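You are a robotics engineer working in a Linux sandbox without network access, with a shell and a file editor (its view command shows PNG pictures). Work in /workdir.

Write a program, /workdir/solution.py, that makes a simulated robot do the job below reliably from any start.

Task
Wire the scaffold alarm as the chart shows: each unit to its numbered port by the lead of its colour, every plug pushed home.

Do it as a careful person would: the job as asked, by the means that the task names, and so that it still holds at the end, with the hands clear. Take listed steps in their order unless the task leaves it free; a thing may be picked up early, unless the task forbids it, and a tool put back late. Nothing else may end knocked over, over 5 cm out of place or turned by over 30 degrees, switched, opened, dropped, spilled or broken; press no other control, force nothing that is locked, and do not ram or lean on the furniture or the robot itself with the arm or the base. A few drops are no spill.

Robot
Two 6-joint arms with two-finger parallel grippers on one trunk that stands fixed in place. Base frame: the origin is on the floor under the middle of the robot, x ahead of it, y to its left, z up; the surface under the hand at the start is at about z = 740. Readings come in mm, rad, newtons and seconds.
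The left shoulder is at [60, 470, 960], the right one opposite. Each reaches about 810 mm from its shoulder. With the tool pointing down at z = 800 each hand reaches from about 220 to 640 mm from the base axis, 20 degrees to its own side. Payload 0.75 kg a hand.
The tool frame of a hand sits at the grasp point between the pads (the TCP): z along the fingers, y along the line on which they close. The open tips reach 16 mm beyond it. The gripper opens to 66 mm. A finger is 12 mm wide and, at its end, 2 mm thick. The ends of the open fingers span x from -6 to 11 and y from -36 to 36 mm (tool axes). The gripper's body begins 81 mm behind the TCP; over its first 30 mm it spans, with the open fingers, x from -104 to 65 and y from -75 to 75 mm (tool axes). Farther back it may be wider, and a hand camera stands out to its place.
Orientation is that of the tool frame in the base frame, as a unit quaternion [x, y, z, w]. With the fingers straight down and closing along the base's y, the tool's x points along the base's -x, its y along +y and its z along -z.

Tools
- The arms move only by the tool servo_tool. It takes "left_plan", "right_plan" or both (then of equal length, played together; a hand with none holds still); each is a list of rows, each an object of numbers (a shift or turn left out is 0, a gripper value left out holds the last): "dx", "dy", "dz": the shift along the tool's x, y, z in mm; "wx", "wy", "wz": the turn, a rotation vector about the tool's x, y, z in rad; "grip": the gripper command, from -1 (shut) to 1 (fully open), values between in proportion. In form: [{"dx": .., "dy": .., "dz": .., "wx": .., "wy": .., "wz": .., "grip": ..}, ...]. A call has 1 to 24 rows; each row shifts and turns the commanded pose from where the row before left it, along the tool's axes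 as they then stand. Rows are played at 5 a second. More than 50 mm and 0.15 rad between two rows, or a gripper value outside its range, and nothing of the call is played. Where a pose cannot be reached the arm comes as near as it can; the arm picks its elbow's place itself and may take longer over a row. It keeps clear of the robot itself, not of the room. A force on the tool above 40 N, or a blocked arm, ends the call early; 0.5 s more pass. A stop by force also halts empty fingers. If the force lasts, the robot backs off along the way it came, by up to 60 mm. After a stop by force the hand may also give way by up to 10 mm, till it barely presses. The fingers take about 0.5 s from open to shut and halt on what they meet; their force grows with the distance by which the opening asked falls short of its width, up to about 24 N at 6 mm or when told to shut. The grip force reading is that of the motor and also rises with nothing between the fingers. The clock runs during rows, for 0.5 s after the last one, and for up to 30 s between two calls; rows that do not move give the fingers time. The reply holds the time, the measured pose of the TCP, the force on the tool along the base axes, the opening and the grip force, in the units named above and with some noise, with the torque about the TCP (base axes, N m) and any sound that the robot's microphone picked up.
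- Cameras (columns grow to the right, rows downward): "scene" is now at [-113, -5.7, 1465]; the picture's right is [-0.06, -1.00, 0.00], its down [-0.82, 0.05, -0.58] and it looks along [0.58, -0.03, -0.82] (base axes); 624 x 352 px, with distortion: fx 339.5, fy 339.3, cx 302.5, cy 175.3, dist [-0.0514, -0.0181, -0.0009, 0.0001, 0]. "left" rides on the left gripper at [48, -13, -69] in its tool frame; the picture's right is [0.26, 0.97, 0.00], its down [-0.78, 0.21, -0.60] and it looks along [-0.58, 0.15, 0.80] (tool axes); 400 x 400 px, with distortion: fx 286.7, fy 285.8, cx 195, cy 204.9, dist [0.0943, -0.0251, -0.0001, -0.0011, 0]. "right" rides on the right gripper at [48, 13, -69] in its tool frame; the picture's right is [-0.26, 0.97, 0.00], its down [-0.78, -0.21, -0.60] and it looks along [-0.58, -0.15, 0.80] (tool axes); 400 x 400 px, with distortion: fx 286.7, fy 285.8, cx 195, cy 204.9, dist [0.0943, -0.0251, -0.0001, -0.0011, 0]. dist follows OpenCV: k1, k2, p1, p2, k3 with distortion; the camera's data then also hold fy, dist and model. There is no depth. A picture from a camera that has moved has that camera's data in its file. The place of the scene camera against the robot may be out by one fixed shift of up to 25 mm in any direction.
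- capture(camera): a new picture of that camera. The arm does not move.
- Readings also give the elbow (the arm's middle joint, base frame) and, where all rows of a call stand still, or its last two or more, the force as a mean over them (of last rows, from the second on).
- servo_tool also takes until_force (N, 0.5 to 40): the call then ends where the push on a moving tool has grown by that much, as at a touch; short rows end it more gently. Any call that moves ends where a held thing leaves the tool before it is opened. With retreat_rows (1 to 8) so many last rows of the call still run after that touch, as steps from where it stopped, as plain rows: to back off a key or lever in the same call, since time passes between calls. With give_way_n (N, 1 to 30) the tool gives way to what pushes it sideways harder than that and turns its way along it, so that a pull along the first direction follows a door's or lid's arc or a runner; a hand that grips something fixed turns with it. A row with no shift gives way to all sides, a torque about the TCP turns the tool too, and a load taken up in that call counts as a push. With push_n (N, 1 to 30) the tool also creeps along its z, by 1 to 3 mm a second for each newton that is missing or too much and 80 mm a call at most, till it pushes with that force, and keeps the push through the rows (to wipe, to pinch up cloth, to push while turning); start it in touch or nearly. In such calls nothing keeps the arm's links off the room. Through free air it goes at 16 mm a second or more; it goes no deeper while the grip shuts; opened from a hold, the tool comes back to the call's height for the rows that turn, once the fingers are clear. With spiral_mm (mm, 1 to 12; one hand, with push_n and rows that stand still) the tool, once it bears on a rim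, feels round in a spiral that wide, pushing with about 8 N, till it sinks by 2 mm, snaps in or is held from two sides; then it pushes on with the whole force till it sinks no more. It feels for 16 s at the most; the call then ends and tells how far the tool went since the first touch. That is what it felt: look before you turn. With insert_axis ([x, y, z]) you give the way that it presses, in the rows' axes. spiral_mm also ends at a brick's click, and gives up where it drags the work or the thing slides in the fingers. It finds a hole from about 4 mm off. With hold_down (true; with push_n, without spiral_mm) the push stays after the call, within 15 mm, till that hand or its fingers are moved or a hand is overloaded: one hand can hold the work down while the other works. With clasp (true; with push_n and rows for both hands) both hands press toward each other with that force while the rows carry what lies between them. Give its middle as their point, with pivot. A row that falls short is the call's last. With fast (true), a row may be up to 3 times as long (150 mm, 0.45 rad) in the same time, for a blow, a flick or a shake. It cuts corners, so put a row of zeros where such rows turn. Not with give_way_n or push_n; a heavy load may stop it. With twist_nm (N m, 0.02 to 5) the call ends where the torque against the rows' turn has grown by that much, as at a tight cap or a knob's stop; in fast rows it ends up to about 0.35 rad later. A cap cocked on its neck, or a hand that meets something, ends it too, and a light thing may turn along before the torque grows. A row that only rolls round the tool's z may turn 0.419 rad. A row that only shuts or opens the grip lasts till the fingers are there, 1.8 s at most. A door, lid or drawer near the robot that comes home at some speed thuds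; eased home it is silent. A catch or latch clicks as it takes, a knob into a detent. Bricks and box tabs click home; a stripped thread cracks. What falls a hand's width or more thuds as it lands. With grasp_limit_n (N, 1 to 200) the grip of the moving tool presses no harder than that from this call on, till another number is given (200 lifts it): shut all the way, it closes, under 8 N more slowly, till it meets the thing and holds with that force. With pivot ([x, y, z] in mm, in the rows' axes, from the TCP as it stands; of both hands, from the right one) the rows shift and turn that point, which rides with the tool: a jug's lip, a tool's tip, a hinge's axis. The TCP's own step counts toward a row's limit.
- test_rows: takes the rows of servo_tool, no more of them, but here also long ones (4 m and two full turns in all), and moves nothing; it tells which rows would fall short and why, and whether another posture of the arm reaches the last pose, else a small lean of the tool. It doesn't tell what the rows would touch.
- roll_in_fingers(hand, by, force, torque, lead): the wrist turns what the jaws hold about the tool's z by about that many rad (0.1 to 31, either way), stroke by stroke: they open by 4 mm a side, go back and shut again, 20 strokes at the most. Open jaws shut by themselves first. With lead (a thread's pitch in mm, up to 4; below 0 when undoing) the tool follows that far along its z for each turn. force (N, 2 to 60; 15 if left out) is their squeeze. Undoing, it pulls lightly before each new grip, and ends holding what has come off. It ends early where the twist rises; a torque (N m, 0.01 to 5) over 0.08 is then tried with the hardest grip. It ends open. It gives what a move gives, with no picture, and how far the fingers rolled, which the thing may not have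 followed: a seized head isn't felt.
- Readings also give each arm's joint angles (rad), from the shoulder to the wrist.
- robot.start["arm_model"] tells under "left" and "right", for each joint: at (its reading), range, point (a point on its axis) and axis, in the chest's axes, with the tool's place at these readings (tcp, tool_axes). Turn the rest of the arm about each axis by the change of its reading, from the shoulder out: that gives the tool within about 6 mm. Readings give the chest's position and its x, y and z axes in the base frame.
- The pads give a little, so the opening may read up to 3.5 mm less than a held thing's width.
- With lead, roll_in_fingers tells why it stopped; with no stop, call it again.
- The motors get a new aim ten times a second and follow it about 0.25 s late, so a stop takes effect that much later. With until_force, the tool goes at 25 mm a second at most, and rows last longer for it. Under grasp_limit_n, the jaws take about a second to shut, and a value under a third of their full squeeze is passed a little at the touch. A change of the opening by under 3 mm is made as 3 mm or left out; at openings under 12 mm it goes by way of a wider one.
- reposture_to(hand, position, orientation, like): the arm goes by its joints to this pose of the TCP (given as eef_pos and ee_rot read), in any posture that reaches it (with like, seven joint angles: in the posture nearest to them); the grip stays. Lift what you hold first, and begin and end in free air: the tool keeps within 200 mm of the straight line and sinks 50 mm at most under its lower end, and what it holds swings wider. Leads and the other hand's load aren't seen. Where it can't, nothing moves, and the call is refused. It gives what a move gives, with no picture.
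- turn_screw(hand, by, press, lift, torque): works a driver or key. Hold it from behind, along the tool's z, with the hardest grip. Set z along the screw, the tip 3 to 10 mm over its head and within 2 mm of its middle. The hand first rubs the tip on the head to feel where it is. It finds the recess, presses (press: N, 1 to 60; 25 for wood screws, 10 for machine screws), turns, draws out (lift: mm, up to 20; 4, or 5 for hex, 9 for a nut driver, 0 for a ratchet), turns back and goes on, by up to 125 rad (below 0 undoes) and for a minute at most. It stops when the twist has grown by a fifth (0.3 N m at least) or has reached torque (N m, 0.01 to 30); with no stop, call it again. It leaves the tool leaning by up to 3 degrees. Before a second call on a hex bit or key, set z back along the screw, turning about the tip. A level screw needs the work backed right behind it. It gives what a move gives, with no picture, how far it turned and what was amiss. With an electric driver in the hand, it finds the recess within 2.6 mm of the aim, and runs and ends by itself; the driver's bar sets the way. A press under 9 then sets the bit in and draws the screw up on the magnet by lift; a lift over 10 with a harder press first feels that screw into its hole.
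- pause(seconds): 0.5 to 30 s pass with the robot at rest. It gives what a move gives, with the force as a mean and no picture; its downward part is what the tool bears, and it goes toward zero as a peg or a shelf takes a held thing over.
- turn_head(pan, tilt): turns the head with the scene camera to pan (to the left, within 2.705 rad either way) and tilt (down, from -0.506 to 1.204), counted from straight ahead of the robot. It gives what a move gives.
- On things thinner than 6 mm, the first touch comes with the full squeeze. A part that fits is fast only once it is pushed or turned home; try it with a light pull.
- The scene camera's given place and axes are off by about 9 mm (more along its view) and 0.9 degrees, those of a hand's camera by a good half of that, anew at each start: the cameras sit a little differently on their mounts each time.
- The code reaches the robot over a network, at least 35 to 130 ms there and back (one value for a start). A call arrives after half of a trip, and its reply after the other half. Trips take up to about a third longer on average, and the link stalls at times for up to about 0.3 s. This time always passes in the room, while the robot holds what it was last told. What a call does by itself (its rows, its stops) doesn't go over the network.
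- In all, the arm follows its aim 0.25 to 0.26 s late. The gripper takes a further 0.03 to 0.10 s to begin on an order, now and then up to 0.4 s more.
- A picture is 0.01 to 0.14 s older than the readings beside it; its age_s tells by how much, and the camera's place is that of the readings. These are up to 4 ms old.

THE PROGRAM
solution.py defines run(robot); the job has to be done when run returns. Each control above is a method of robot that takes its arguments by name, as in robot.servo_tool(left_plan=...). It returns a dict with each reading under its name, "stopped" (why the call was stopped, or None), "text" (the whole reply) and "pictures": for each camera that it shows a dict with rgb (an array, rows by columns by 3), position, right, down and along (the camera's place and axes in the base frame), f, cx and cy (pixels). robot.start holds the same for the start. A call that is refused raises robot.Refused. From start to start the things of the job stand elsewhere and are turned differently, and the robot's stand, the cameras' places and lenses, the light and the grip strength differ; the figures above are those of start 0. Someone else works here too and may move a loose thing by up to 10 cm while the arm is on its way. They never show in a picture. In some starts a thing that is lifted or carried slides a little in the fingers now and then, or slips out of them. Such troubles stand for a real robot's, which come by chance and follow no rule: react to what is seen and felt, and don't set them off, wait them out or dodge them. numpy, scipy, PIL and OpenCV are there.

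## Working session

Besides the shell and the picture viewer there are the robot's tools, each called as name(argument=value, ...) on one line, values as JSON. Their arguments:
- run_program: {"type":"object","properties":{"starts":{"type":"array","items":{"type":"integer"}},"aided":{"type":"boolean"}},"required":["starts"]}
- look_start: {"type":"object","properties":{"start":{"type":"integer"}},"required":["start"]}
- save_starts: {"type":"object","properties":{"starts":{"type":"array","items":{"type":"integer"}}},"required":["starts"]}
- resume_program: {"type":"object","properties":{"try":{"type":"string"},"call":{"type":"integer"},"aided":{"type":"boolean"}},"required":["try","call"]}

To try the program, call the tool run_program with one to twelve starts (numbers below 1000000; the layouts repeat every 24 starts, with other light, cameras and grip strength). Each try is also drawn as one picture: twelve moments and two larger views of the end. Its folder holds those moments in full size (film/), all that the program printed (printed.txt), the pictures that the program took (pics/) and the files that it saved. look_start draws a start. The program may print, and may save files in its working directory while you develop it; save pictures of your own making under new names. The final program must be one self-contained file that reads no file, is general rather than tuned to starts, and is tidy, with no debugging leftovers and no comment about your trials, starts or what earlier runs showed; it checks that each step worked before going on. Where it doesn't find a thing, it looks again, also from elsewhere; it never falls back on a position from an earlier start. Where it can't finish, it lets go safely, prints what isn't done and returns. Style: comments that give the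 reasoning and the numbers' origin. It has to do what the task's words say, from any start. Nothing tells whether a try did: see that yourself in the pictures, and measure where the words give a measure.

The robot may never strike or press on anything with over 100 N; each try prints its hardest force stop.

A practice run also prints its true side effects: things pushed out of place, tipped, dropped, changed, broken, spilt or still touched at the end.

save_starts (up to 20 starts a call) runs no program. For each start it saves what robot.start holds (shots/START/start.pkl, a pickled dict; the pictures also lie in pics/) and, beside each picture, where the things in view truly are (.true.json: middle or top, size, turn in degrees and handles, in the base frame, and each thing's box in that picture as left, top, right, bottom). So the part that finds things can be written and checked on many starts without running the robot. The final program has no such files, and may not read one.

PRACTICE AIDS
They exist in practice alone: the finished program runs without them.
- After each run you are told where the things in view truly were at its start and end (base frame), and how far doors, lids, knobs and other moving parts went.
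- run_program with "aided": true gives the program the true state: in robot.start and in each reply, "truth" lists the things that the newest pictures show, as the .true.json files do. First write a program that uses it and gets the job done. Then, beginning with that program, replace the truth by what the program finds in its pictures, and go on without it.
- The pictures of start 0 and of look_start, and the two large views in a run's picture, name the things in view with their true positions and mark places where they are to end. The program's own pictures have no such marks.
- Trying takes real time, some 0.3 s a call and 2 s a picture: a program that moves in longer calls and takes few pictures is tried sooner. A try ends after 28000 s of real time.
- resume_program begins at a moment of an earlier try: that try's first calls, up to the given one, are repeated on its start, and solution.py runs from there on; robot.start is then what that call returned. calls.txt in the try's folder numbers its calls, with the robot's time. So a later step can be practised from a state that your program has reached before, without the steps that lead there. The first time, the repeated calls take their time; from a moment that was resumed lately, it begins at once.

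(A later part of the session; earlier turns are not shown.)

```bash
cd /workdir && ls shots/0 shots/0/pics; ls runs/011_start39; cat runs/011_start39/printed.txt | head -150
```

```text
shots/0:
pics
start.pkl

shots/0/pics:
000_left.json
000_left.png
000_left.true.json
000_right.json
000_right.png
000_right.true.json
000_scene.json
000_scene.png
000_scene.true.json
calls.txt
film
film.png
log.pkl
pics
printed.txt
solution.py
[4] row [519.55  47.2    0.01] 0.8579786
[18] calibrated left 20 0.29 [502.98  53.66 742.79   0.  ] [ -1.57  -1.1   -4.41 -22.69   9.09  25.3   -0.85   1.18  -0.5   -3.88   6.26  -0.43]
[26] swept {'red': [([-117.0, 450.0], 91, 0.93), ([-117.0, 88.0], -88, 0.85)], 'orange': [([-79.0, 38.0], -90, 0.85), ([-71.0, 402.0], 91, 0.75)], 'white': [([-240.0, 290.0], 100, 0.65)], 'green': [([-166.0, 10.0], 91, 0.96)], 'blue': [([-158.0, 370.0], 80, 1.01), ([-219.0, 17.0], -97, 0.83)], 'yellow': [([-115.0, 20.0], 79, 0.89)], 'purple': [([-46.0, -65.0], 89, 0.92)], 'black': [([-134.0, -81.0], 92, 0.97)]}
[41] calibrated right 19 0.26 [503.52  54.46 739.74   0.01] [ 12.13  -1.91   4.44  -7.12 -49.   -11.94  -3.41   2.33  -0.73  -2.1   -2.71  -0.39]
[49] swept {'red': [([-117.0, 450.0], 91, 0.93), ([-117.0, 88.0], -91, 0.83)], 'orange': [([-80.0, 40.0], -92, 0.83), ([-71.0, 402.0], 91, 0.75)], 'white': [([-240.0, 290.0], 100, 0.65)], 'green': [([-165.0, -348.0], -84, 1.05), ([-168.0, 11.0], 91, 0.94)], 'blue': [([-158.0, 370.0], 80, 1.01), ([-222.0, 18.0], -94, 0.82)], 'yellow': [([-116.0, 19.0], 77, 0.83), ([-198.0, -335.0], -102, 0.68)], 'purple': [([-47.0, -64.0], 89, 1.01), ([-51.0, -426.0], -90, 0.96)], 'black': [([-138.0, -445.0], -94, 0.99), ([-135.0, -84.0], 92, 0.91)]}
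[49] PLUG purple port 7 [-47. -64.   7.] 89 1.01 right cost 0.7 tilt, roll [20. -8.] 12
[51]    seen [-47.  -64.8   6.7] 89 0.86 [ 0.   -0.02  1.  ]
[54]    down 8 [2.1 0.1 9.8] 0
[55]    down 3.5 [ 0.5 -0.4  2.6] -1
[56]    down 0.5 [ 1.5 -1.   1.4] 0
[57]    down -1.5 [ 1.4 -1.1  1.5] 2
[58]    width 12.0 held [ 5.27  0.   13.03] [-0.94  0.    0.35] F [4. 5. 6.]
[61]    carried 12.0 [-23.7   1.2   3.3]
[63]    near -12 [-11.8   1.4  -0.5]
[64]    near -6 [-6.9  0.8 -1.2]
[65]    near -2 [-1.6  0.2 -0.5]
[66]    push 2 0 [ 0.5 -0.1 -0.8] [-3. -1.  1.] 
[67]    push 4 3 [ 2.3 -0.  -1. ] [-7.  1.  2.] 
[68]    push 5 7 [ 3.9  0.2 -1.1] [-11.  -1.   3.] 
[69]    push 6 11 [ 4.4  0.5 -1.1] [-13.   5.   1.] 
[70]    push 7 15 [ 5.3  0.5 -1.3] [-17.   3.   1.] 
[71]    push 8 19 [ 8.9  0.3 -1.2] [-15.   7.  -2.] SNAP
[72]    push 9 23 [ 9.9  0.6 -1.3] [-20.   7.  -3.] 
[77] PLUG purple CAMERA [ -51. -426.    7.] -90 0.96 right cost 1.12 tilt, roll [20. 16.] -6
[79] PLUG purple CAMERA [ -62. -391.    9.] -72 0.87 right cost 0.39 tilt, roll [24.  8.] -6
[81]    seen [ -62.9 -389.9    7.2] -71 0.82 [-0.04 -0.05  1.  ]
[84]    down 8 [ 0.6 -0.9  7.4] 1
[85]    down 3.5 [ 0.4 -1.   3.6] 0
[86]    down 0.5 [ 0.2 -1.   1. ] 1
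[87]    down -1.5 [ 0.2 -0.7  0.2] 3
[88]    width 12.0 held [ 3.68 -0.   11.95] [-0.91  0.    0.41] F [-4. -3.  6.]
[90]    carried 12.0 [-24.9  -2.4   0.2]
[92]    near -12 [-15.2  -0.7  -1.8]
[93]    near -6 [-6.6 -0.4 -0.5]
[94]    near -2 [-2.4 -1.  -0.9]
[95]    push 2 0 [ 1.1 -0.6  0.2] [-5. -2.  1.] 
[96]    push 4 3 [ 3.1 -0.2  0.1] [-9. -3.  2.] 
[97]    push 5 7 [ 4.  -0.3 -0. ] [-11.   1.   2.] 
[98]    push 6 11 [ 4.5 -0.  -0. ] [-17.  -0.   2.] 
[99]    push 7 15 [ 5.8 -0.2 -0. ] [-19.   0.  -0.] 
[100]    push 8 19 [ 8.9 -0.1 -0.2] [-17.   1.  -2.] SNAP
[101]    push 9 23 [ 9.5 -0.  -0.5] [-30.  -2.  -1.] 
[106] PLUG black port 8 [-135.  -84.    7.] 92 0.91 right cost 0.18 tilt, roll [24.  0.] 0
[109]    seen [-135.3  -82.7    7.1] 93 0.62 [-0.   -0.08  1.  ]
[112]    down 8 [-0.9 -0.5  7. ] 1
[113]    down 3.5 [-0.5 -0.2  2.6] 0
[114]    down 0.5 [ 0.3 -0.7  1.6] 2
[115]    down -1.5 [ 0.7 -1.1  1.6] 5
[116]    width 12.0 held [ 5.46  0.   11.76] [-0.91  0.    0.41] F [-4. -4.  8.]
[119]    carried 12.0 [-24.   -0.   -0.4]
[121]    near -12 [-12.   -1.3  -2.4]
[122]    near -6 [-5.7 -0.3 -0.7]
[123]    near -2 [-2.5 -0.1 -0.8]
[124]    push 2 0 [ 1.1  0.2 -0. ] [-2. -1.  1.] 
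[125]    push 4 3 [ 2.8  0.1 -0.3] [-2.  2.  0.] 
[126]    push 5 7 [ 3.7  0.1 -0.3] [-3.  6. -1.] 
[127]    push 6 11 [ 6.8  0.2 -0.5] [-5.  6. -3.] 
[128]    push 7 15 [ 8.9  0.5 -0.4] [-12.   3.  -3.] SNAP
[129]    push 8 19 [ 8.9  0.6 -0.5] [-17.   1.  -4.] 
[134] PLUG black LAMP [-138. -445.    8.] -94 0.99 right cost 0.29 tilt, roll [24.  0.] -18
[137] PLUG black LAMP [-134. -419.    8.] -91 0.67 right cost 0.29 tilt, roll [24.  0.] -18
[139]    seen [-133.7 -415.     8.7] -91 0.73 [0.15 0.08 0.99]
[142]    down 8 [-1.1  1.4  6.6] -1
[143]    down 3.5 [-1.5  3.7  4.4] 0
[144]    down 0.5 [-1.1  2.3  1.5] 0
[145]    down -1.5 [-0.7  1.5  0.4] 4
[146]    width 12.0 held [ 2.   -0.    9.76] [-0.92  0.    0.4 ] F [-7. -4. 11.]
[149]    carried 12.0 [-22.7   0.2  -0.7]
[151]    near -12 [-14.5   1.1  -0.5]
[152]    near -6 [-7.  -0.3 -0. ]
[153]    near -2 [-1.9 -0.  -0.4]
[154]    push 2 0 [-1.   0.3 -0.5] [-9. -1.  3.] 
[155]    push 4 3 [-1.   0.5 -0.6] [-15.   0.   8.] 
[156]    push 5 7 [-0.7  0.6 -1.5] [-22.  -2.   6.] 
[160]    near -12 [-11.8   0.1   1.9]
[161]    near -6 [-7.   0.4  2.1]
[162]    near -2 [-2.3 -0.9  2.6]
[163]    push 2 0 [ 0.2 -0.1  1.9] [-3.  0. -0.] 
[164]    push 4 3 [ 1.5 -0.1  1.7] [-6.  1.  0.] 
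[165]    push 5 7 [2.6 0.1 1.7] [-6.  3. -1.] 
[166]    push 6 11 [4.2 0.1 1.5] [-12.   0.  -1.] 
[167]    push 7 15 [7.  0.1 1.7] [-11.   2.  -4.] SNAP
[168]    push 8 19 [8.6 0.3 1.6] [-18.   3.  -3.] 
[173] PLUG yellow port 6 [-116.   19.    8.] 77 0.83 right cost 0.71 tilt, roll [32.  0.] 12
[175]    seen [-116.3   19.6    6.8] 77 0.82 [-0.01  0.    1.  ]
[178]    down 8 [-0.7  1.8  7.2] 0
[179]    down 3.5 [ 0.2 -0.6  4.1] 0
[180]    down 0.5 [ 0.9 -0.9  2.4] 0
[181]    down -1.5 [ 1.3 -1.   2.2] 4
[182]    width 12.0 held [ 6.73  0.   11.78] [-0.84  0.    0.54] F [-7. -9.  5.]
[185]    carried 12.0 [-23.3   1.2   0.5]
[187]    near -12 [-12.3  -1.1  -1.3]
[188]    near -6 [-6.2 -0.8 -1.4]
[189]    near -2 [-3.6  0.2 -0. ]
[190]    push 2 0 [ 0.9  0.1 -0.5] [-2. -0. -1.] 
[191]    push 4 3 [ 2.8  0.4 -0.4] [-4.  0.  1.] 
[192]    push 5 7 [ 3.9  0.3 -0.4] [-9.  1. -1.] 
[193]    push 6 11 [ 4.8  0.6 -0.4] [-10.   3.  -2.] 
[194]    push 7 15 [ 6.9  0.5 -0.5] [-11.   8.  -3.] 
[195]    push 8 19 [ 9.7  0.6 -0.3] [-16.   6.  -4.] SNAP
[196]    push 9 23 [ 9.7  0.5 -0.5] [-12.  18.  -4.] 
[201] PLUG yellow GATE [-198. -335.    8.] -102 0.68 right cost 0.37 tilt, roll [24.  0.] -6
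[204]    seen [-196.9 -332.3    7.6] -105 0.83 [-0.07 -0.05  1.  ]
[207]    down 8 [-1.8  1.7  9.8] 0
[208]    down 3.5 [0.3 0.8 3.9] 0
[209]    down 0.5 [-2.5  2.1  0.9] 0
[210]    down -1.5 [-2.9  2.2  0.6] 8
[212]    width 12.0 held [ 0.53 -0.   12.68] [-0.92  0.    0.4 ] F [-5. -3.  0.]
[215]    carried 12.0 [-24.3  -0.9  -1.3]
[217]    near -12 [-11.2   2.    0.6]
[218]    near -6 [-4.2 -0.  -0.5]
[219]    near -2 [-2.8 -0.2 -0.4]
[220]    push 2 0 [ 0.9 -0.7 -0.2] [-1. -1.  1.] 
[221]    push 4 3 [ 3.3 -0.8 -0.3] [-4. -1.  1.] 
[222]    push 5 7 [ 4.3 -0.6 -0.2] [-7.  1. -1.] 
[223]    push 6 11 [ 5.4 -0.7 -0.4] [-10.   2.  -3.] 
[224]    push 7 15 [ 8.5 -0.5 -0.6] [-12.   0.  -2.] 
[225]    push 8 19 [ 9.8 -0.2 -0.3] [-13.   1.  -6.] SNAP
[226]    push 9 23 [10.  -0.2 -0.5] [-17.   2.  -4.] 
[231] PLUG green port 4 [-168.   11.    7.] 91 0.94 left cost 0.44 tilt, roll [20.  0.] 0
[235]    seen [-165.1   10.     7.1] 91 0.85 [-0.04  0.03  1.  ]
[238]    down 8 [-5.8 -3.6 11.1] 8
[239] the fingers didn't get down beside the green plug
[241] PLUG green port 4 [-165.   10.    7.] 91 0.85 left cost 0.46 tilt, roll [20.  0.] 0
[243]    seen [-164.9    9.9    7.6] 92 0.85 [-0.06  0.03  1.  ]
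[246]    down 8 [-1.3 -0.4  7.4] -1
[247]    down 3.5 [-1.1 -3.   5.5] -1
[248]    down 0.5 [-0.9 -1.7  1.9] -2
[249]    down -1.5 [ 0.2 -0.9 -1.4] -2
[250]    width 12.0 held [2.53 0.   8.76] [-0.94  0.    0.34] F [ 1. -1.  5.]
[253]    carried 12.0 [-24.8   0.8   2.8]
[255]    near -12 [-17.6   4.8  -5.5]
[256]    near -6 [-7.5  1.5 -0.5]
[257]    near -2 [-2.3 -2.4 -1.1]
[258]    push 2 0 [-2.1 -4.9 -2.7] [-3.  1.  2.] 
[259]    push 4 3 [-2.3 -5.6 -3.2] [-11.   4.   3.] 
[260]    push 5 7 [-2.2 -5.8 -3.2] [-11.  -0.   2.] 
[264]    near -12 [-11.7   1.6   2.3]
[265]    near -6 [-6.1  1.3  2. ]
[266]    near -2 [-2.3  0.8  2.1]
[267]    push 2 0 [-0.5  0.8  2.4] [-3.  4. -0.] 
[268]    push 4 3 [1.3 0.7 2.4] [-8.  5.  1.] 
[269]    push 5 7 [1.7 0.9 2.4] [-7. -3.  1.] 
[270]    push 6 11 [2.7 0.7 2.2] [-16.   4.  -0.] 
[271]    push 7 15 [6.  1.1 2.4] [-12.  -3.  -4.] SNAP
[272]    push 8 19 [7.3 1.  2.3] [-22.   3.  -2.] 
[277] PLUG green MOTION [-165. -348.    7.] -84 1.05 right cost 0.16 tilt, roll [24.  0.] 0
[280] the green plug is no longer where it was
[291] swept {'red': [([-117.0, 450.0], 91, 0.93), ([-117.0, 89.0], -92, 0.8)], 'orange': [([-80.0, 40.0], -92, 0.87), ([-71.0, 402.0], 91, 0.75)], 'white': [([-240.0, 290.0], 100, 0.65)], 'green': [([-166.0, -270.0], -94, 0.98)], 'blue': [([-158.0, 370.0], 80, 1.01), ([-222.0, 15.0], -94, 0.74)]}
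[291] PLUG green MOTION [-166. -270.    7.] -94 0.98 right cost 0.16 tilt, roll [24.  0.] 0
```

View /workdir/start0/pics/000_scene.png

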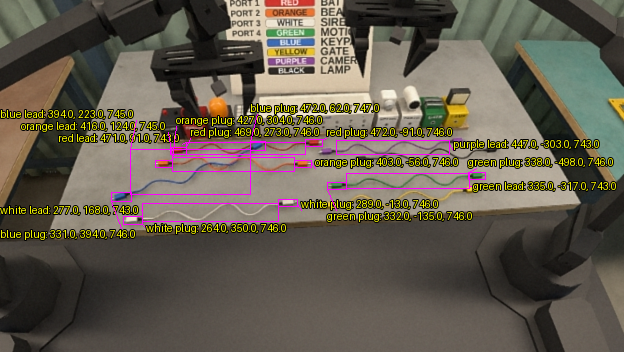

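```bash
cd /workdir && sed -n 150,520p runs/011_start39/printed.txt | grep -v -e "near -12" -e "near -6" -e "down 3.5" | cut -c1-200
```

```text
[291] PLUG green MOTION [-166. -270.    7.] -94 0.98 right cost 0.16 tilt, roll [24.  0.] 0
[294]    seen [-163.9 -271.7    7.2] -94 0.81 [-0.02 -0.08  1.  ]
[297]    down 8 [-0.4  2.2  8.9] 0
[299]    down 0.5 [2.2 0.5 1.3] -2
[300]    down -1.5 [2.2 0.7 0.9] 6
[301]    width 12.0 held [ 4.81 -0.   11.1 ] [-0.91  0.    0.41] F [-7. -8.  9.]
[304]    carried 12.0 [-25.   -3.    0.2]
[308]    near -2 [-2.3  0.4 -0.1]
[309]    push 2 0 [ 1.3  1.7 -0.3] [-2. -1.  2.] 
[310]    push 4 3 [ 1.3  2.  -0.5] [-11.  -4.   5.] 
[311]    push 5 7 [ 1.4  2.  -0.6] [-8.  2.  4.] 
[317]    near -2 [-1.6  0.8  2.6]
[318]    push 2 0 [1.8 0.9 1.4] [-2.  0.  0.] 
[319]    push 4 3 [ 4.  -0.3  0.5] [-6. -1.  2.] 
[320]    push 5 7 [ 4.5 -0.4  0.5] [-2.  7. -2.] 
[321]    push 6 11 [ 5.9 -0.2  0.4] [-12.   2.  -3.] 
[322]    push 7 15 [ 7.9 -0.1  0.3] [-11.   5.  -4.] 
[323]    push 8 19 [10.1 -0.   0.5] [-15.   5.  -8.] SNAP
[324]    push 9 23 [10.2  0.2  0.4] [-17.   9.  -5.] 
[329] PLUG orange port 2 [-80.  40.   7.] -92 0.87 left cost 0.68 tilt, roll [20.  8.] 0
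[332]    seen [-80.1  39.3   7.7] -90 0.8 [-0.09  0.02  1.  ]
[335]    down 8 [ 2.5  1.9 10.4] 0
[337]    down 0.5 [-0.1 -0.3 -0.5] 2
[338]    down -1.5 [-0.3 -0.1 -0.5] 4
[339]    width 12.0 held [ 2.5   0.   10.54] [-0.94  0.    0.34] F [-4.  4.  7.]
[342]    carried 12.0 [-25.   -1.1   1.3]
[346]    near -2 [-2.2  0.8 -1.3]
[347]    push 2 0 [0.8 0.6 0.5] [-4.  3.  1.] 
[348]    push 4 3 [1.9 0.7 0.5] [-7.  2.  2.] 
[349]    push 5 7 [3.2 0.9 0.5] [-14.   4.   3.] 
[350]    push 6 11 [3.7 0.8 0.6] [-15.   2.   1.] 
[351]    push 7 15 [4.6 0.9 0.6] [-21.   3.  -1.] 
[352]    push 8 19 [6.1 0.8 0.7] [-16.  -3.  -3.] 
[353]    push 9 23 [9.  1.1 0.6] [-26.   1.  -2.] SNAP
[354] stopped in row 1 (left hand): the force on the tool passed its limit at 40 N (the readings are from after the stop); the commanded pose is now the measured one
[366] swept {'red': [([-118.0, 450.0], 91, 0.93)], 'orange': [([-77.0, 383.0], 72, 0.98), ([-69.0, 73.0], -38, 0.75)], 'white': [([-240.0, 290.0], 102, 0.72), ([-230.0, -67.0], -96, 0.7)], 'blue': [([
[366] PLUG orange port 2 [-69.  73.   8.] -38 0.75 left cost 0.73 tilt, roll [20.  0.] 0
[368]    seen [-68.1  71.5   7.1] -33 0.78 [-0.05 -0.    1.  ]
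[371]    down 8 [-0.4 -1.1  6.9] 2
[373]    down 0.5 [ 1.  -0.4  2.7] 1
[374]    down -1.5 [ 0.2 -0.3  0.1] 1
[375]    width 12.0 held [ 3.66  0.   10.62] [-0.94  0.    0.34] F [-3.  1.  4.]
[377]    carried 12.0 [-24.7   0.4   0.6]
[381]    near -2 [-1.8  0.2 -0.1]
[382]    push 2 0 [2.2 0.6 0.7] [-2.  2.  6.] 
[383]    push 4 3 [3.7 0.8 1.1] [-5.  2.  0.] 
[384]    push 5 7 [4.9 1.  1.3] [-5. -3.  0.] 
[385]    push 6 11 [5.8 0.9 1.2] [-15.   2.   0.] 
[386]    push 7 15 [6.3 0.9 1.2] [-14.  -2.   2.] 
[387]    push 8 19 [6.8 0.9 1. ] [-25.   2.   1.] 
[388] stopped in row 1 (left hand): the force on the tool passed its limit at 40 N (the readings are from after the stop); the commanded pose is now the measured one
[400] swept {'red': [([-117.0, 449.0], 90, 0.92)], 'orange': [([-78.0, 379.0], 67, 0.96), ([-72.0, 75.0], -36, 0.8)], 'white': [([-240.0, 290.0], 102, 0.72), ([-230.0, -67.0], -96, 0.7)], 'blue': [([-
[400] PLUG orange port 2 [-72.  75.   8.] -36 0.8 left cost 0.72 tilt, roll [20.  8.] 0
[402]    seen [-72.7  72.9   8.8] -31 0.82 [-0.13  0.07  0.99]
[405]    down 8 [ 2.1 -0.   9.9] 0
[407]    down 0.5 [-1.3  0.2  0.4] 0
[408]    down -1.5 [-0.6 -0.1 -0.4] 3
[409]    width 12.0 held [ 2.22  0.   10.13] [-0.94  0.    0.34] F [ 1. -2.  7.]
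[411]    carried 12.0 [-25.1   0.4  -2.6]
[415]    near -2 [-2.3 -0.8 -0.5]
[416]    push 2 0 [ 0.7 -0.9 -1.1] [-2.  0.  3.] 
[417]    push 4 3 [ 0.7 -1.7 -1.8] [-7. -0.  2.] 
[418]    push 5 7 [ 0.8 -1.8 -1.8] [-14.   3.   3.] 
[424]    near -2 [-1.2 -0.3  2.1]
[425]    push 2 0 [1.7 0.6 2.6] [-1.  1.  2.] 
[426]    push 4 3 [3.4 0.7 2.7] [-3. -1.  3.] 
[427]    push 5 7 [3.7 0.9 2.7] [-11.   1.   0.] 
[428]    push 6 11 [4.3 0.7 2.5] [-17.   4.   2.] 
[429]    push 7 15 [4.6 0.9 2.7] [-20.   4.   2.] 
[430]    push 8 19 [5.2 0.9 2.5] [-21.   1.   1.] 
[431] stopped in row 1 (left hand): the force on the tool passed its limit at 40 N (the readings are from after the stop); the commanded pose is now the measured one
[443] swept {'red': [([-117.0, 450.0], 91, 0.95)], 'orange': [([-81.0, 375.0], 65, 0.97), ([-75.0, 74.0], -41, 0.77)], 'white': [([-230.0, -67.0], -96, 0.7), ([-239.0, 290.0], 98, 0.69)], 'blue': [([-
[443] PLUG blue port 5 [-220.   16.    8.] -97 0.82 left cost 0.57 tilt, roll [24. -8.] -6
[445]    seen [-221.    15.7    7.9] -95 0.83 [-0.1   0.01  0.99]
[448]    down 8 [2.7 3.2 9.8] -1
[450]    down 0.5 [ 0.  -0.5 -0.4] 0
[451]    down -1.5 [-0.2 -0.2 -1.4] 0
[452]    width 12.0 held [ 2.92 -0.   10.48] [-0.91  0.    0.41] F [-3.  3.  6.]
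[455]    carried 12.0 [-25.4   2.9  -2.5]
[459]    near -2 [-2.3  0.2  0.1]
[460]    push 2 0 [-0.7 -0.4 -0.3] [-3.  1.  2.] 
[461]    push 4 3 [-0.6 -0.4 -0.3] [-13.   7.   5.] 
[462]    push 5 7 [-0.6 -0.6 -0.3] [-15.   5.   5.] 
[468]    near -2 [-2.1 -0.2  1.3]
[469]    push 2 0 [-0.5 -0.8  0.6] [-4.  3.  4.] 
[470]    push 4 3 [-0.4 -0.8  0.5] [-5.  1.  4.] 
[471]    push 5 7 [ 0.2 -0.4  1. ] [-14.   4.   9.] 
[477]    near -2 [-2.3  0.6 -3.4]
[478]    push 2 0 [-0.9 -1.2 -4.6] [-4.  2. -1.] 
[479]    push 4 3 [-0.9 -1.9 -5.5] [-11.   4.   0.] 
[480]    push 5 7 [-0.9 -2.4 -5.9] [-14.   3.   2.] 
[486]    near -2 [-2.   2.8 -0.5]
[487]    push 2 0 [-0.   0.8  0.5] [-3.  2.  2.] 
[488]    push 4 3 [1.7 0.9 0.4] [-9.  5.  3.] 
[489]    push 5 7 [2.9 1.  0.4] [-13.   3.   3.] 
[490]    push 6 11 [3.7 0.9 0.6] [-17.   4.   1.] 
[491]    push 7 15 [4.3 1.1 0.5] [-21.   2.   0.] 
[492]    push 8 19 [7.9 1.3 1. ] [-14.  -8.  -2.] SNAP
[493]    push 9 23 [8.5 1.2 0.9] [-27.   1.  -0.] 
[498] PLUG blue KEYPAD [-159.  369.    7.] 81 1.02 left cost 0.22 tilt, roll [24.  0.] 12
[500] the blue plug is no longer where it was
[511] swept {'red': [([-117.0, 449.0], 91, 0.94)], 'orange': [([-81.0, 376.0], 60, 0.87), ([-74.0, 71.0], -37, 0.75)], 'white': [([-240.0, 290.0], 100, 0.71), ([-232.0, -70.0], -92, 0.62)], 'blue': [(
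[511] PLUG blue KEYPAD [-178.  256.    7.] 93 0.88 left cost 0.22 tilt, roll [24.  0.] 12
[514]    seen [-177.1  257.     7.1] 92 0.87 [-0.03  0.06  1.  ]
[517]    down 8 [0.2 0.1 8.2] 0
[519]    down 0.5 [-0.3 -2.4  1.1] 3
[520]    down -1.5 [-0.7 -2.4  0.3] 5
[521]    width 12.5 held [ 3.29  0.   11.18] [-0.91  0.    0.41] F [ 5. -5. 12.]
[524]    carried 12.5 [-23.3   0.8  -0.6]
[528]    near -2 [-1.5 -0.9 -0.6]
[529]    push 2 0 [ 0.5 -0.8 -0.6] [-2. -0.  0.] 
[530]    push 4 3 [ 0.9 -0.4 -0.8] [-8. -0.  2.] 
[531]    push 5 7 [ 3.7  0.5 -0.7] [-8. -2.  1.] 
[532]    push 6 11 [ 4.9  0.2 -0.5] [-17.   2.   1.] 
[533]    push 7 15 [ 5.4  0.4 -0.4] [-15.  -2.   3.] 
[534]    push 8 19 [9.1 0.8 0.1] [-14.  -2.  -4.] SNAP
[535]    push 9 23 [ 9.5  0.8 -0. ] [-26.   1.  -1.] 
[540] PLUG white port 3 [-232.  -70.    8.] -92 0.62 left cost 0.33 tilt, roll [20.  0.] 0
[543]    seen [-231.8  -69.8    7.9] -88 0.71 [-0.09 -0.02  1.  ]
[546]    down 8 [1.4 0.6 9.7] 1
[548]    down 0.5 [-0.5 -0.1 -1.7] 0
[549]    down -1.5 [ 0.1  1.2 -1.7] 1
[550]    width 12.0 held [ 2.22 -0.    8.29] [-0.94  0.    0.34] F [ 3. -4.  3.]
[553]    carried 12.0 [-25.4  -1.5  -0.5]
[557]    near -2 [-1.2  1.2  0.3]
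[558]    push 2 0 [-1.1  0.1  0.8] [-7.  5.  4.] 
[559]    push 4 3 [-1.1 -0.1  0.6] [-14.   6.   4.] 
[560]    push 5 7 [-0.7 -0.2  0.6] [-9. -3.  7.] 
[566]    near -2 [-1.6 -1.1  2.2]
[567]    push 2 0 [-0.3 -0.7  2.1] [-6.  3.  2.] 
[568]    push 4 3 [-0.1 -0.9  2. ] [-12.   4.   3.] 
[569]    push 5 7 [ 0.1 -0.7  2.1] [-14.   4.   5.] 
[575]    near -2 [-1.7 -0.5 -2. ]
[576]    push 2 0 [-1.4 -1.2 -3.8] [-1.  1.  2.] 
[577]    push 4 3 [-1.1 -2.  -4.6] [-7.  3.  2.] 
[578]    push 5 7 [-1.1 -2.3 -5.2] [-12.  -0.   2.] 
[584]    near -2 [-2.1  2.   0.6]
[585]    push 2 0 [-0.4  1.7  0.9] [-0. -1.  1.] 
[586]    push 4 3 [-0.1  1.5  0.9] [-6. -0.  3.] 
[587]    push 5 7 [2.4 0.9 1.2] [-7. -1. -0.] 
[588]    push 6 11 [3.  0.8 1.4] [-11.   0.   0.] 
[589]    push 7 15 [3.9 0.9 1.1] [-14.  -4.   0.] 
[590]    push 8 19 [5.8 1.2 1.4] [-17.  -4.  -2.] 
[591]    push 9 23 [7.9 1.  1.6] [-17.  -6.  -2.] SNAP
[592]    push 9 27 [8.  1.  1.7] [-22.  -5.  -4.] 
[597] PLUG white SIREN [-240.  290.    9.] 100 0.71 left cost 0.51 tilt, roll [24.  0.] 18
[600]    seen [-238.4  295.5    7.2] 103 0.77 [-0.06  0.    1.  ]
[603]    down 8 [2.3 0.8 7.7] 2
[605]    down 0.5 [3.1 1.1 0.4] 2
[606]    down -1.5 [ 2.9  0.8 -0.3] 8
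[608]    width 12.0 held [ 5.73 -0.    9.48] [-0.91  0.    0.41] F [ 2. -3.  0.]
[611]    carried 12.0 [-26.8   0.6  -4.7]
[615]    near -2 [-3.   0.3 -0.6]
[616]    push 2 0 [-2.1  0.2 -0.6] [-9.  0.  2.] 
[617]    push 4 3 [-1.6  0.6 -1.1] [-18.   2.   5.] 
[618]    push 5 7 [-0.3  0.9 -0.7] [-5. -0. -6.] 
[624]    near -2 [-2.2 -0.1  1.7]
[625]    push 2 0 [-0.7  0.3  0.3] [-4.  0. -1.] 
[626]    push 4 3 [0.8 0.3 0.3] [-7. -0.  2.] 
[627]    push 5 7 [1.9 0.5 0.2] [-13.   1.   2.] 
[628]    push 6 11 [2.6 0.3 0.3] [-15.  -1.  -2.] 
[629]    push 7 15 [5.8 0.3 0.4] [-13.  -1.  -2.] SNAP
[630]    push 8 19 [6.8 0.3 0.3] [-21.   0.  -2.] 
[644] swept {'red': [([-117.0, 449.0], 91, 0.94), ([-123.0, 75.0], -96, 0.89)], 'orange': [([-81.0, 376.0], 60, 0.87), ([-74.0, -5.0], -90, 0.79)]}
[644] PLUG red port 1 [-123.   75.    7.] -96 0.89 left cost 0.27 tilt, roll [24.  0.] 6
[648]    seen [-123.    74.9    8. ] -95 0.63 [-0.06  0.1   0.99]
[651]    down 8 [1.6 1.8 9.2] 0
[653]    down 0.5 [-0.3 -2.2 -0.5] 2
[654]    down -1.5 [ 1.1 -0.9 -0.4] 2
[655]    width 12.0 held [ 4.26 -0.    8.83] [-0.91  0.    0.41] F [-4.  4.  5.]
[658]    carried 12.0 [-26.2  -1.3  -0.5]
[662]    near -2 [-2.4 -0.2  0.4]
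[663]    push 2 0 [-1.7 -0.3  0. ] [-8.  2.  5.] 
[664]    push 4 3 [-1.7 -0.3  0.2] [-13.   3.   6.] 
[665]    push 5 7 [-1.4 -0.4 -0. ] [-20.   6.   7.] 
[671]    near -2 [-2.8 -0.4  1. ]
[672]    push 2 0 [0.2 0.2 1.6] [-5.  3.  3.] 
[673]    push 4 3 [2.3 0.4 1.9] [-9.  3.  4.] 
[674]    push 5 7 [3.  0.3 1.7] [-5. -4.  2.] 
[675]    push 6 11 [5.5 0.6 1.8] [-11.  -1.  -0.] 
[676]    push 7 15 [7.2 0.5 1.9] [-16.   0.  -1.] SNAP
[677]    push 8 19 [7.3 0.6 2. ] [-18.  -1.  -3.] 
[682] PLUG red BATTERY [-117.  449.    7.] 91 0.94 left cost 0.5 tilt, roll [24.  0.] 24
[684] PLUG red BATTERY [-120.  412.    7.] 78 0.74 left cost 0.52 tilt, roll [24.  0.] 24
[686]    seen [-119.6  411.8    7.4] 78 0.87 [-0.04  0.08  1.  ]
[689]    down 8 [-0.2  2.   6.8] 1
[691]    down 0.5 [-0.2 -1.1  1.7] 0
[692]    down -1.5 [-0.3 -0.5  0.1] 4
[693]    width 12.0 held [ 3.05  0.   10.85] [-0.91  0.    0.41] F [-3.  1.  9.]
[696]    carried 12.0 [-22.5  -0.5   1.3]
[700]    near -2 [-1.2  0.   0.2]
[701]    push 2 0 [0.7 0.  0.2] [-4.  2.  2.] 
[702]    push 4 3 [2.5 0.  0.4] [-7.  1.  2.] 
[703]    push 5 7 [3.3 0.3 0.3] [-9. -0.  1.] 
[704]    push 6 11 [6.4 0.1 0.5] [-7. -0. -4.] SNAP
[705]    push 7 15 [ 7.5 -0.   0.5] [-17.   2.  -4.] 
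[718] swept {'orange': [([-75.0, -3.0], -90, 0.73)]}
[727] swept {'orange': [([-73.0, -6.0], -94, 0.71)]}
[736] swept {'orange': [([-74.0, -6.0], -89, 0.68)]}
[745] swept {'orange': [([-73.0, -5.0], -94, 0.71)]}
[754] swept {'orange': [([-74.0, -4.0], -88, 0.68)]}
[755] missing {'BEACON', 'port 2'}
[755] cpu 62 pics 175
```

View /workdir/runs/011_start39/film.png

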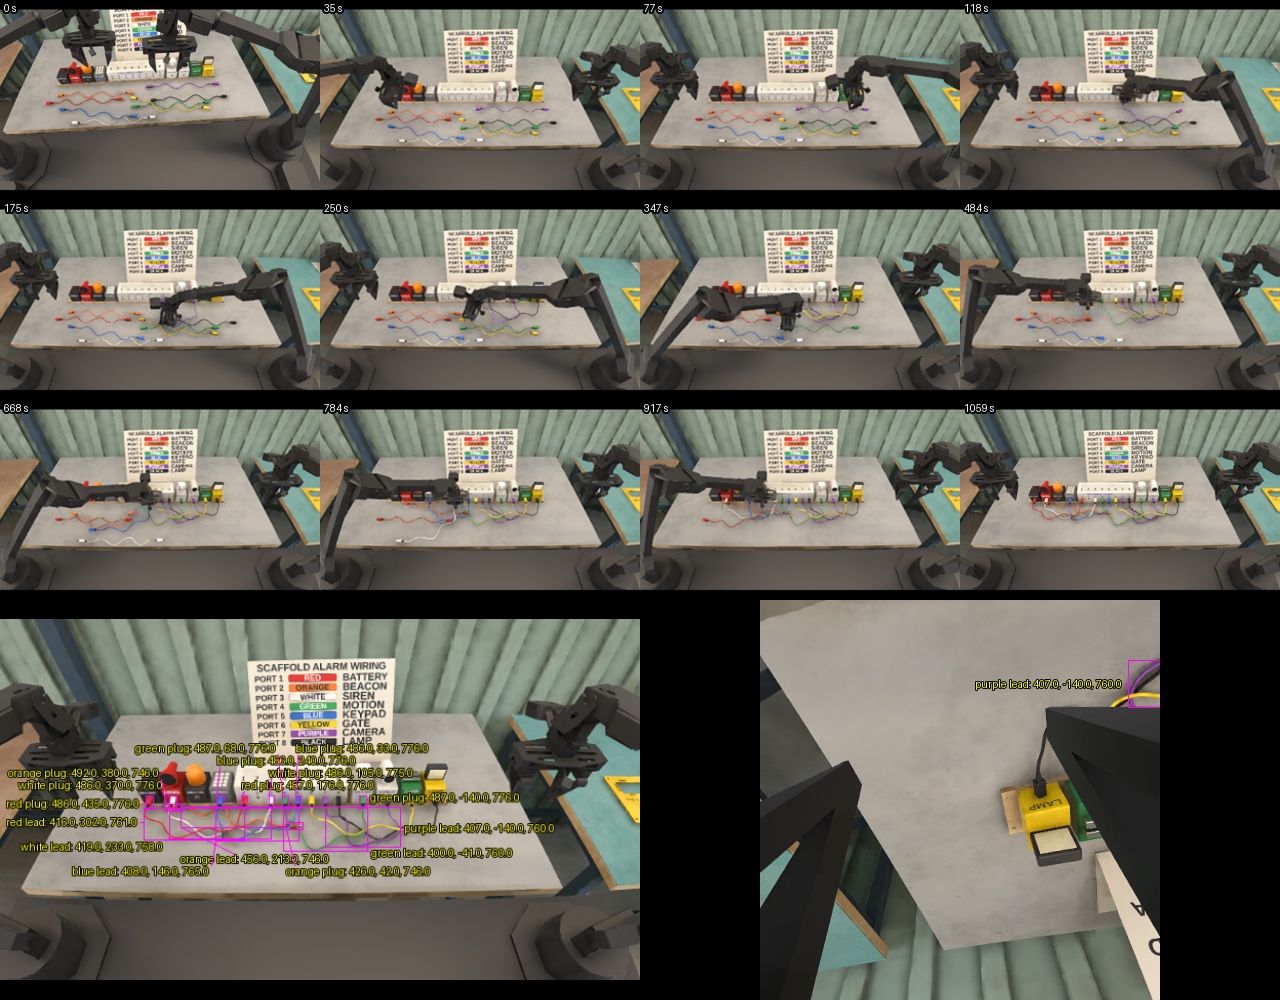

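```bash
cd /workdir && for f in t3 t12 t13 t17 t18; do echo "## $f"; cat dev/$f.py; done
```

```text
## t3
exec(open('dev/lib.py').read())
for r in sys.argv[1:]:
    V=views(load('010_start'+r));A=[];t=time.time()
    for i in list(range(7,15))+list(range(22,30)):
        v=V[i];v.paint=paint_maps(v)
        for c in CHART:
            for p in find_lying(v,c): p.i=i;p.d=np.linalg.norm(p.place-v.place);p.seen=sample(v.clear,v.pixels(p.place+grid([-1,1],[-1,1],[-1,1])*BODY_HALF@p.axes.T)).mean();A.append(p)
    print('start',r,time.time()-t)
    for c in CHART:
        B=sorted([p for p in A if p.colour==c],key=lambda p:-p.likeness)
        while B:
            G=[p for p in B if np.linalg.norm(p.place-B[0].place)<15];B=[p for p in B if p not in G];p0=G[0]
            if p0.likeness>0.5: print(c,p0.place.round(1),round(np.degrees(p0.yaw)),'|',' '.join(f'{p.i}:{p.likeness:.2f}/{p.seen:.1f}({np.linalg.norm(p.place-p0.place):.0f},{np.degrees(wrap(p.yaw-p0.yaw)):.0f})' for p in G))
## t12
exec(open('dev/lib.py').read())
import re
def heldviews(run):
    L=load(run);V=views(L);txt=open(glob.glob(f'runs/{run}*')[0]+'/printed.txt').read()
    ev=[]
    for line in txt.splitlines():
        m=re.match(r'\[(\d+)\] PLUG (\w+) ([A-Z]+|port \d)',line)
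        if m: col,sock=m[2],m[3]
        m=re.match(r'\[(\d+)\] +down -1.5 \[(.*?)\]',line)
        if m: dz=float(m[2].split()[2])
        m=re.match(r'\[(\d+)\] +width .* held \[(.*?)\] \[(.*?)\]',line)
        if m: ev.append((int(m[1]),col,sock,np.array(m[2].split(),float),np.array(m[3].split(),float),dz))
    out=[]
    for v in V:
        if v.meta['opening']<14:
            e=[e for e in ev if e[0]<v.meta['call']][-1];v.held=e;out.append(v)
    return out
if __name__=='__main__':
    H=heldviews('011');ims=[];lab=[]
    for v in H:
        if v.meta['call']==v.held[0]+1:
            c,col,sock,p,a,dz=v.held;a=a/np.linalg.norm(a);A=np.column_stack([a,Y,np.cross(a,Y)]);P,R=v.meta['tool']
            im=cv2.resize(np.clip(v.rgb,0,255).astype(np.uint8),None,fx=3,fy=3,interpolation=cv2.INTER_CUBIC)
            im=(255*(im/255.)**0.7).astype(np.uint8)
            draw(im,v,P+R@p+dz*Z,R@A,(0,255,255),3);ims.append(im[240:720,400:760]);lab.append(f'{c} {dz}')
    mont(ims[:18],6,scale=0.8,labels=lab)
## t13
__name__='x'
exec(open('dev/t12.py').read())
H=heldviews(sys.argv[1]);ims=[];lab=[]
for v in H:
    c,col,sock,p,a,dz=v.held;P,R=v.meta['tool'];t=time.time()
    if v.meta['call']==c+1:
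        a=a/np.linalg.norm(a);A=np.column_stack([a,Y,np.cross(a,Y)]);g=Plug(col,P+R@p+dz*Z,R@A,0);doubt=[3,1,0.8,0.04];print(col,sock)
    else: g=Plug(col,P+R@hp,R@hA,0);doubt=[4,0.7,3,0.15]
    f=fit_held(v,g,doubt);hp,hA=(f.place-P)@R,R.T@f.axes
    pin=f.place+f.axes[:,0]*PIN_TIP-SOCKETS[sock]
    s=find_sockets(v,[sock],5) if np.linalg.norm(pin)<30 else {}
    v.clear[:]=1;s=find_sockets(v,[sock],5) if -30<pin[0]<-12 else {}
    if s: r=v.rays(s[sock])[0];off=(v.place-r*v.place[0]/r[0]-SOCKETS[sock])[1:]
    print('  ',v.meta['call'],'shift',((f.place-g.place)@g.axes).round(1),'pitch',round(np.degrees(np.arcsin((f.axes[:,0])@g.axes[:,2])),1),'pinshift',((f.place+f.axes[:,0]*22-g.place-g.axes[:,0]*22)@g.axes).round(1),round(f.likeness,2),*(['pin',pin.round(1)] if np.linalg.norm(pin)<30 else []),*(['sock',off.round(1)] if s else []))
    im=cv2.resize(np.clip(v.rgb,0,255).astype(np.uint8),None,fx=3,fy=3,interpolation=cv2.INTER_CUBIC)
    im=(255*(im/255.)**0.7).astype(np.uint8)
    draw(im,v,f.place,f.axes,(0,255,255),3);ims.append(im[240:680,400:760]);lab.append(v.meta['call'])
print(time.time()-t)
mont(ims[0:72:2],9,scale=0.55,labels=lab[0:72:2])
## t17
__name__='x'
exec(open('dev/lib.py').read())
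import re
L=load('011');V=views(L);txt=open('runs/011_start39/printed.txt').read()
print(repr(L['calls'][352][2]['heard']),repr(L['calls'][351][2].get('heard')))
cs={}
for line in txt.splitlines():
    m=re.match(r'\[(\d+)\] PLUG (\w+) ',line)
    if m: col=m[2]
    m=re.match(r'\[(\d+)\] +seen \[(.*?)\]',line)
    if m: cs[int(m[1])]=(col,np.array(m[2].split(),float))
ims=[];lab=[]
for v in V:
    c=v.meta['call']
    if c in cs:
        col,p=cs[c];v.paint=paint_maps(v);f=min(find_lying(v,col),key=lambda q:np.linalg.norm(q.place-p),default=None)
        if f is None: print(c,col,None);continue
        print(c,col,f.place.round(1),(f.place-p).round(1),round(f.likeness,2),f.axes[2,:2])
        im=cv2.resize(np.clip(v.rgb,0,255).astype(np.uint8),None,fx=2,fy=2,interpolation=cv2.INTER_CUBIC)
        draw(im,v,f.place,f.axes,(0,255,255),2);ims.append(im[150:550,250:550]);lab.append(c)
mont(ims[:18],6,labels=lab)
## t18
exec(open('dev/lib.py').read())
L=load('011');V=views(L)
ims=[]
for v in V:
    if v.meta['call'] in (109,137,139,648):
        v.paint=paint_maps(v);col='black' if v.meta['call']<600 else 'red'
        ims+=[v.rgb[40:300,100:320],v.paint[col][40:300,100:320]*255]
mont(ims,4,scale=1.6)
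```

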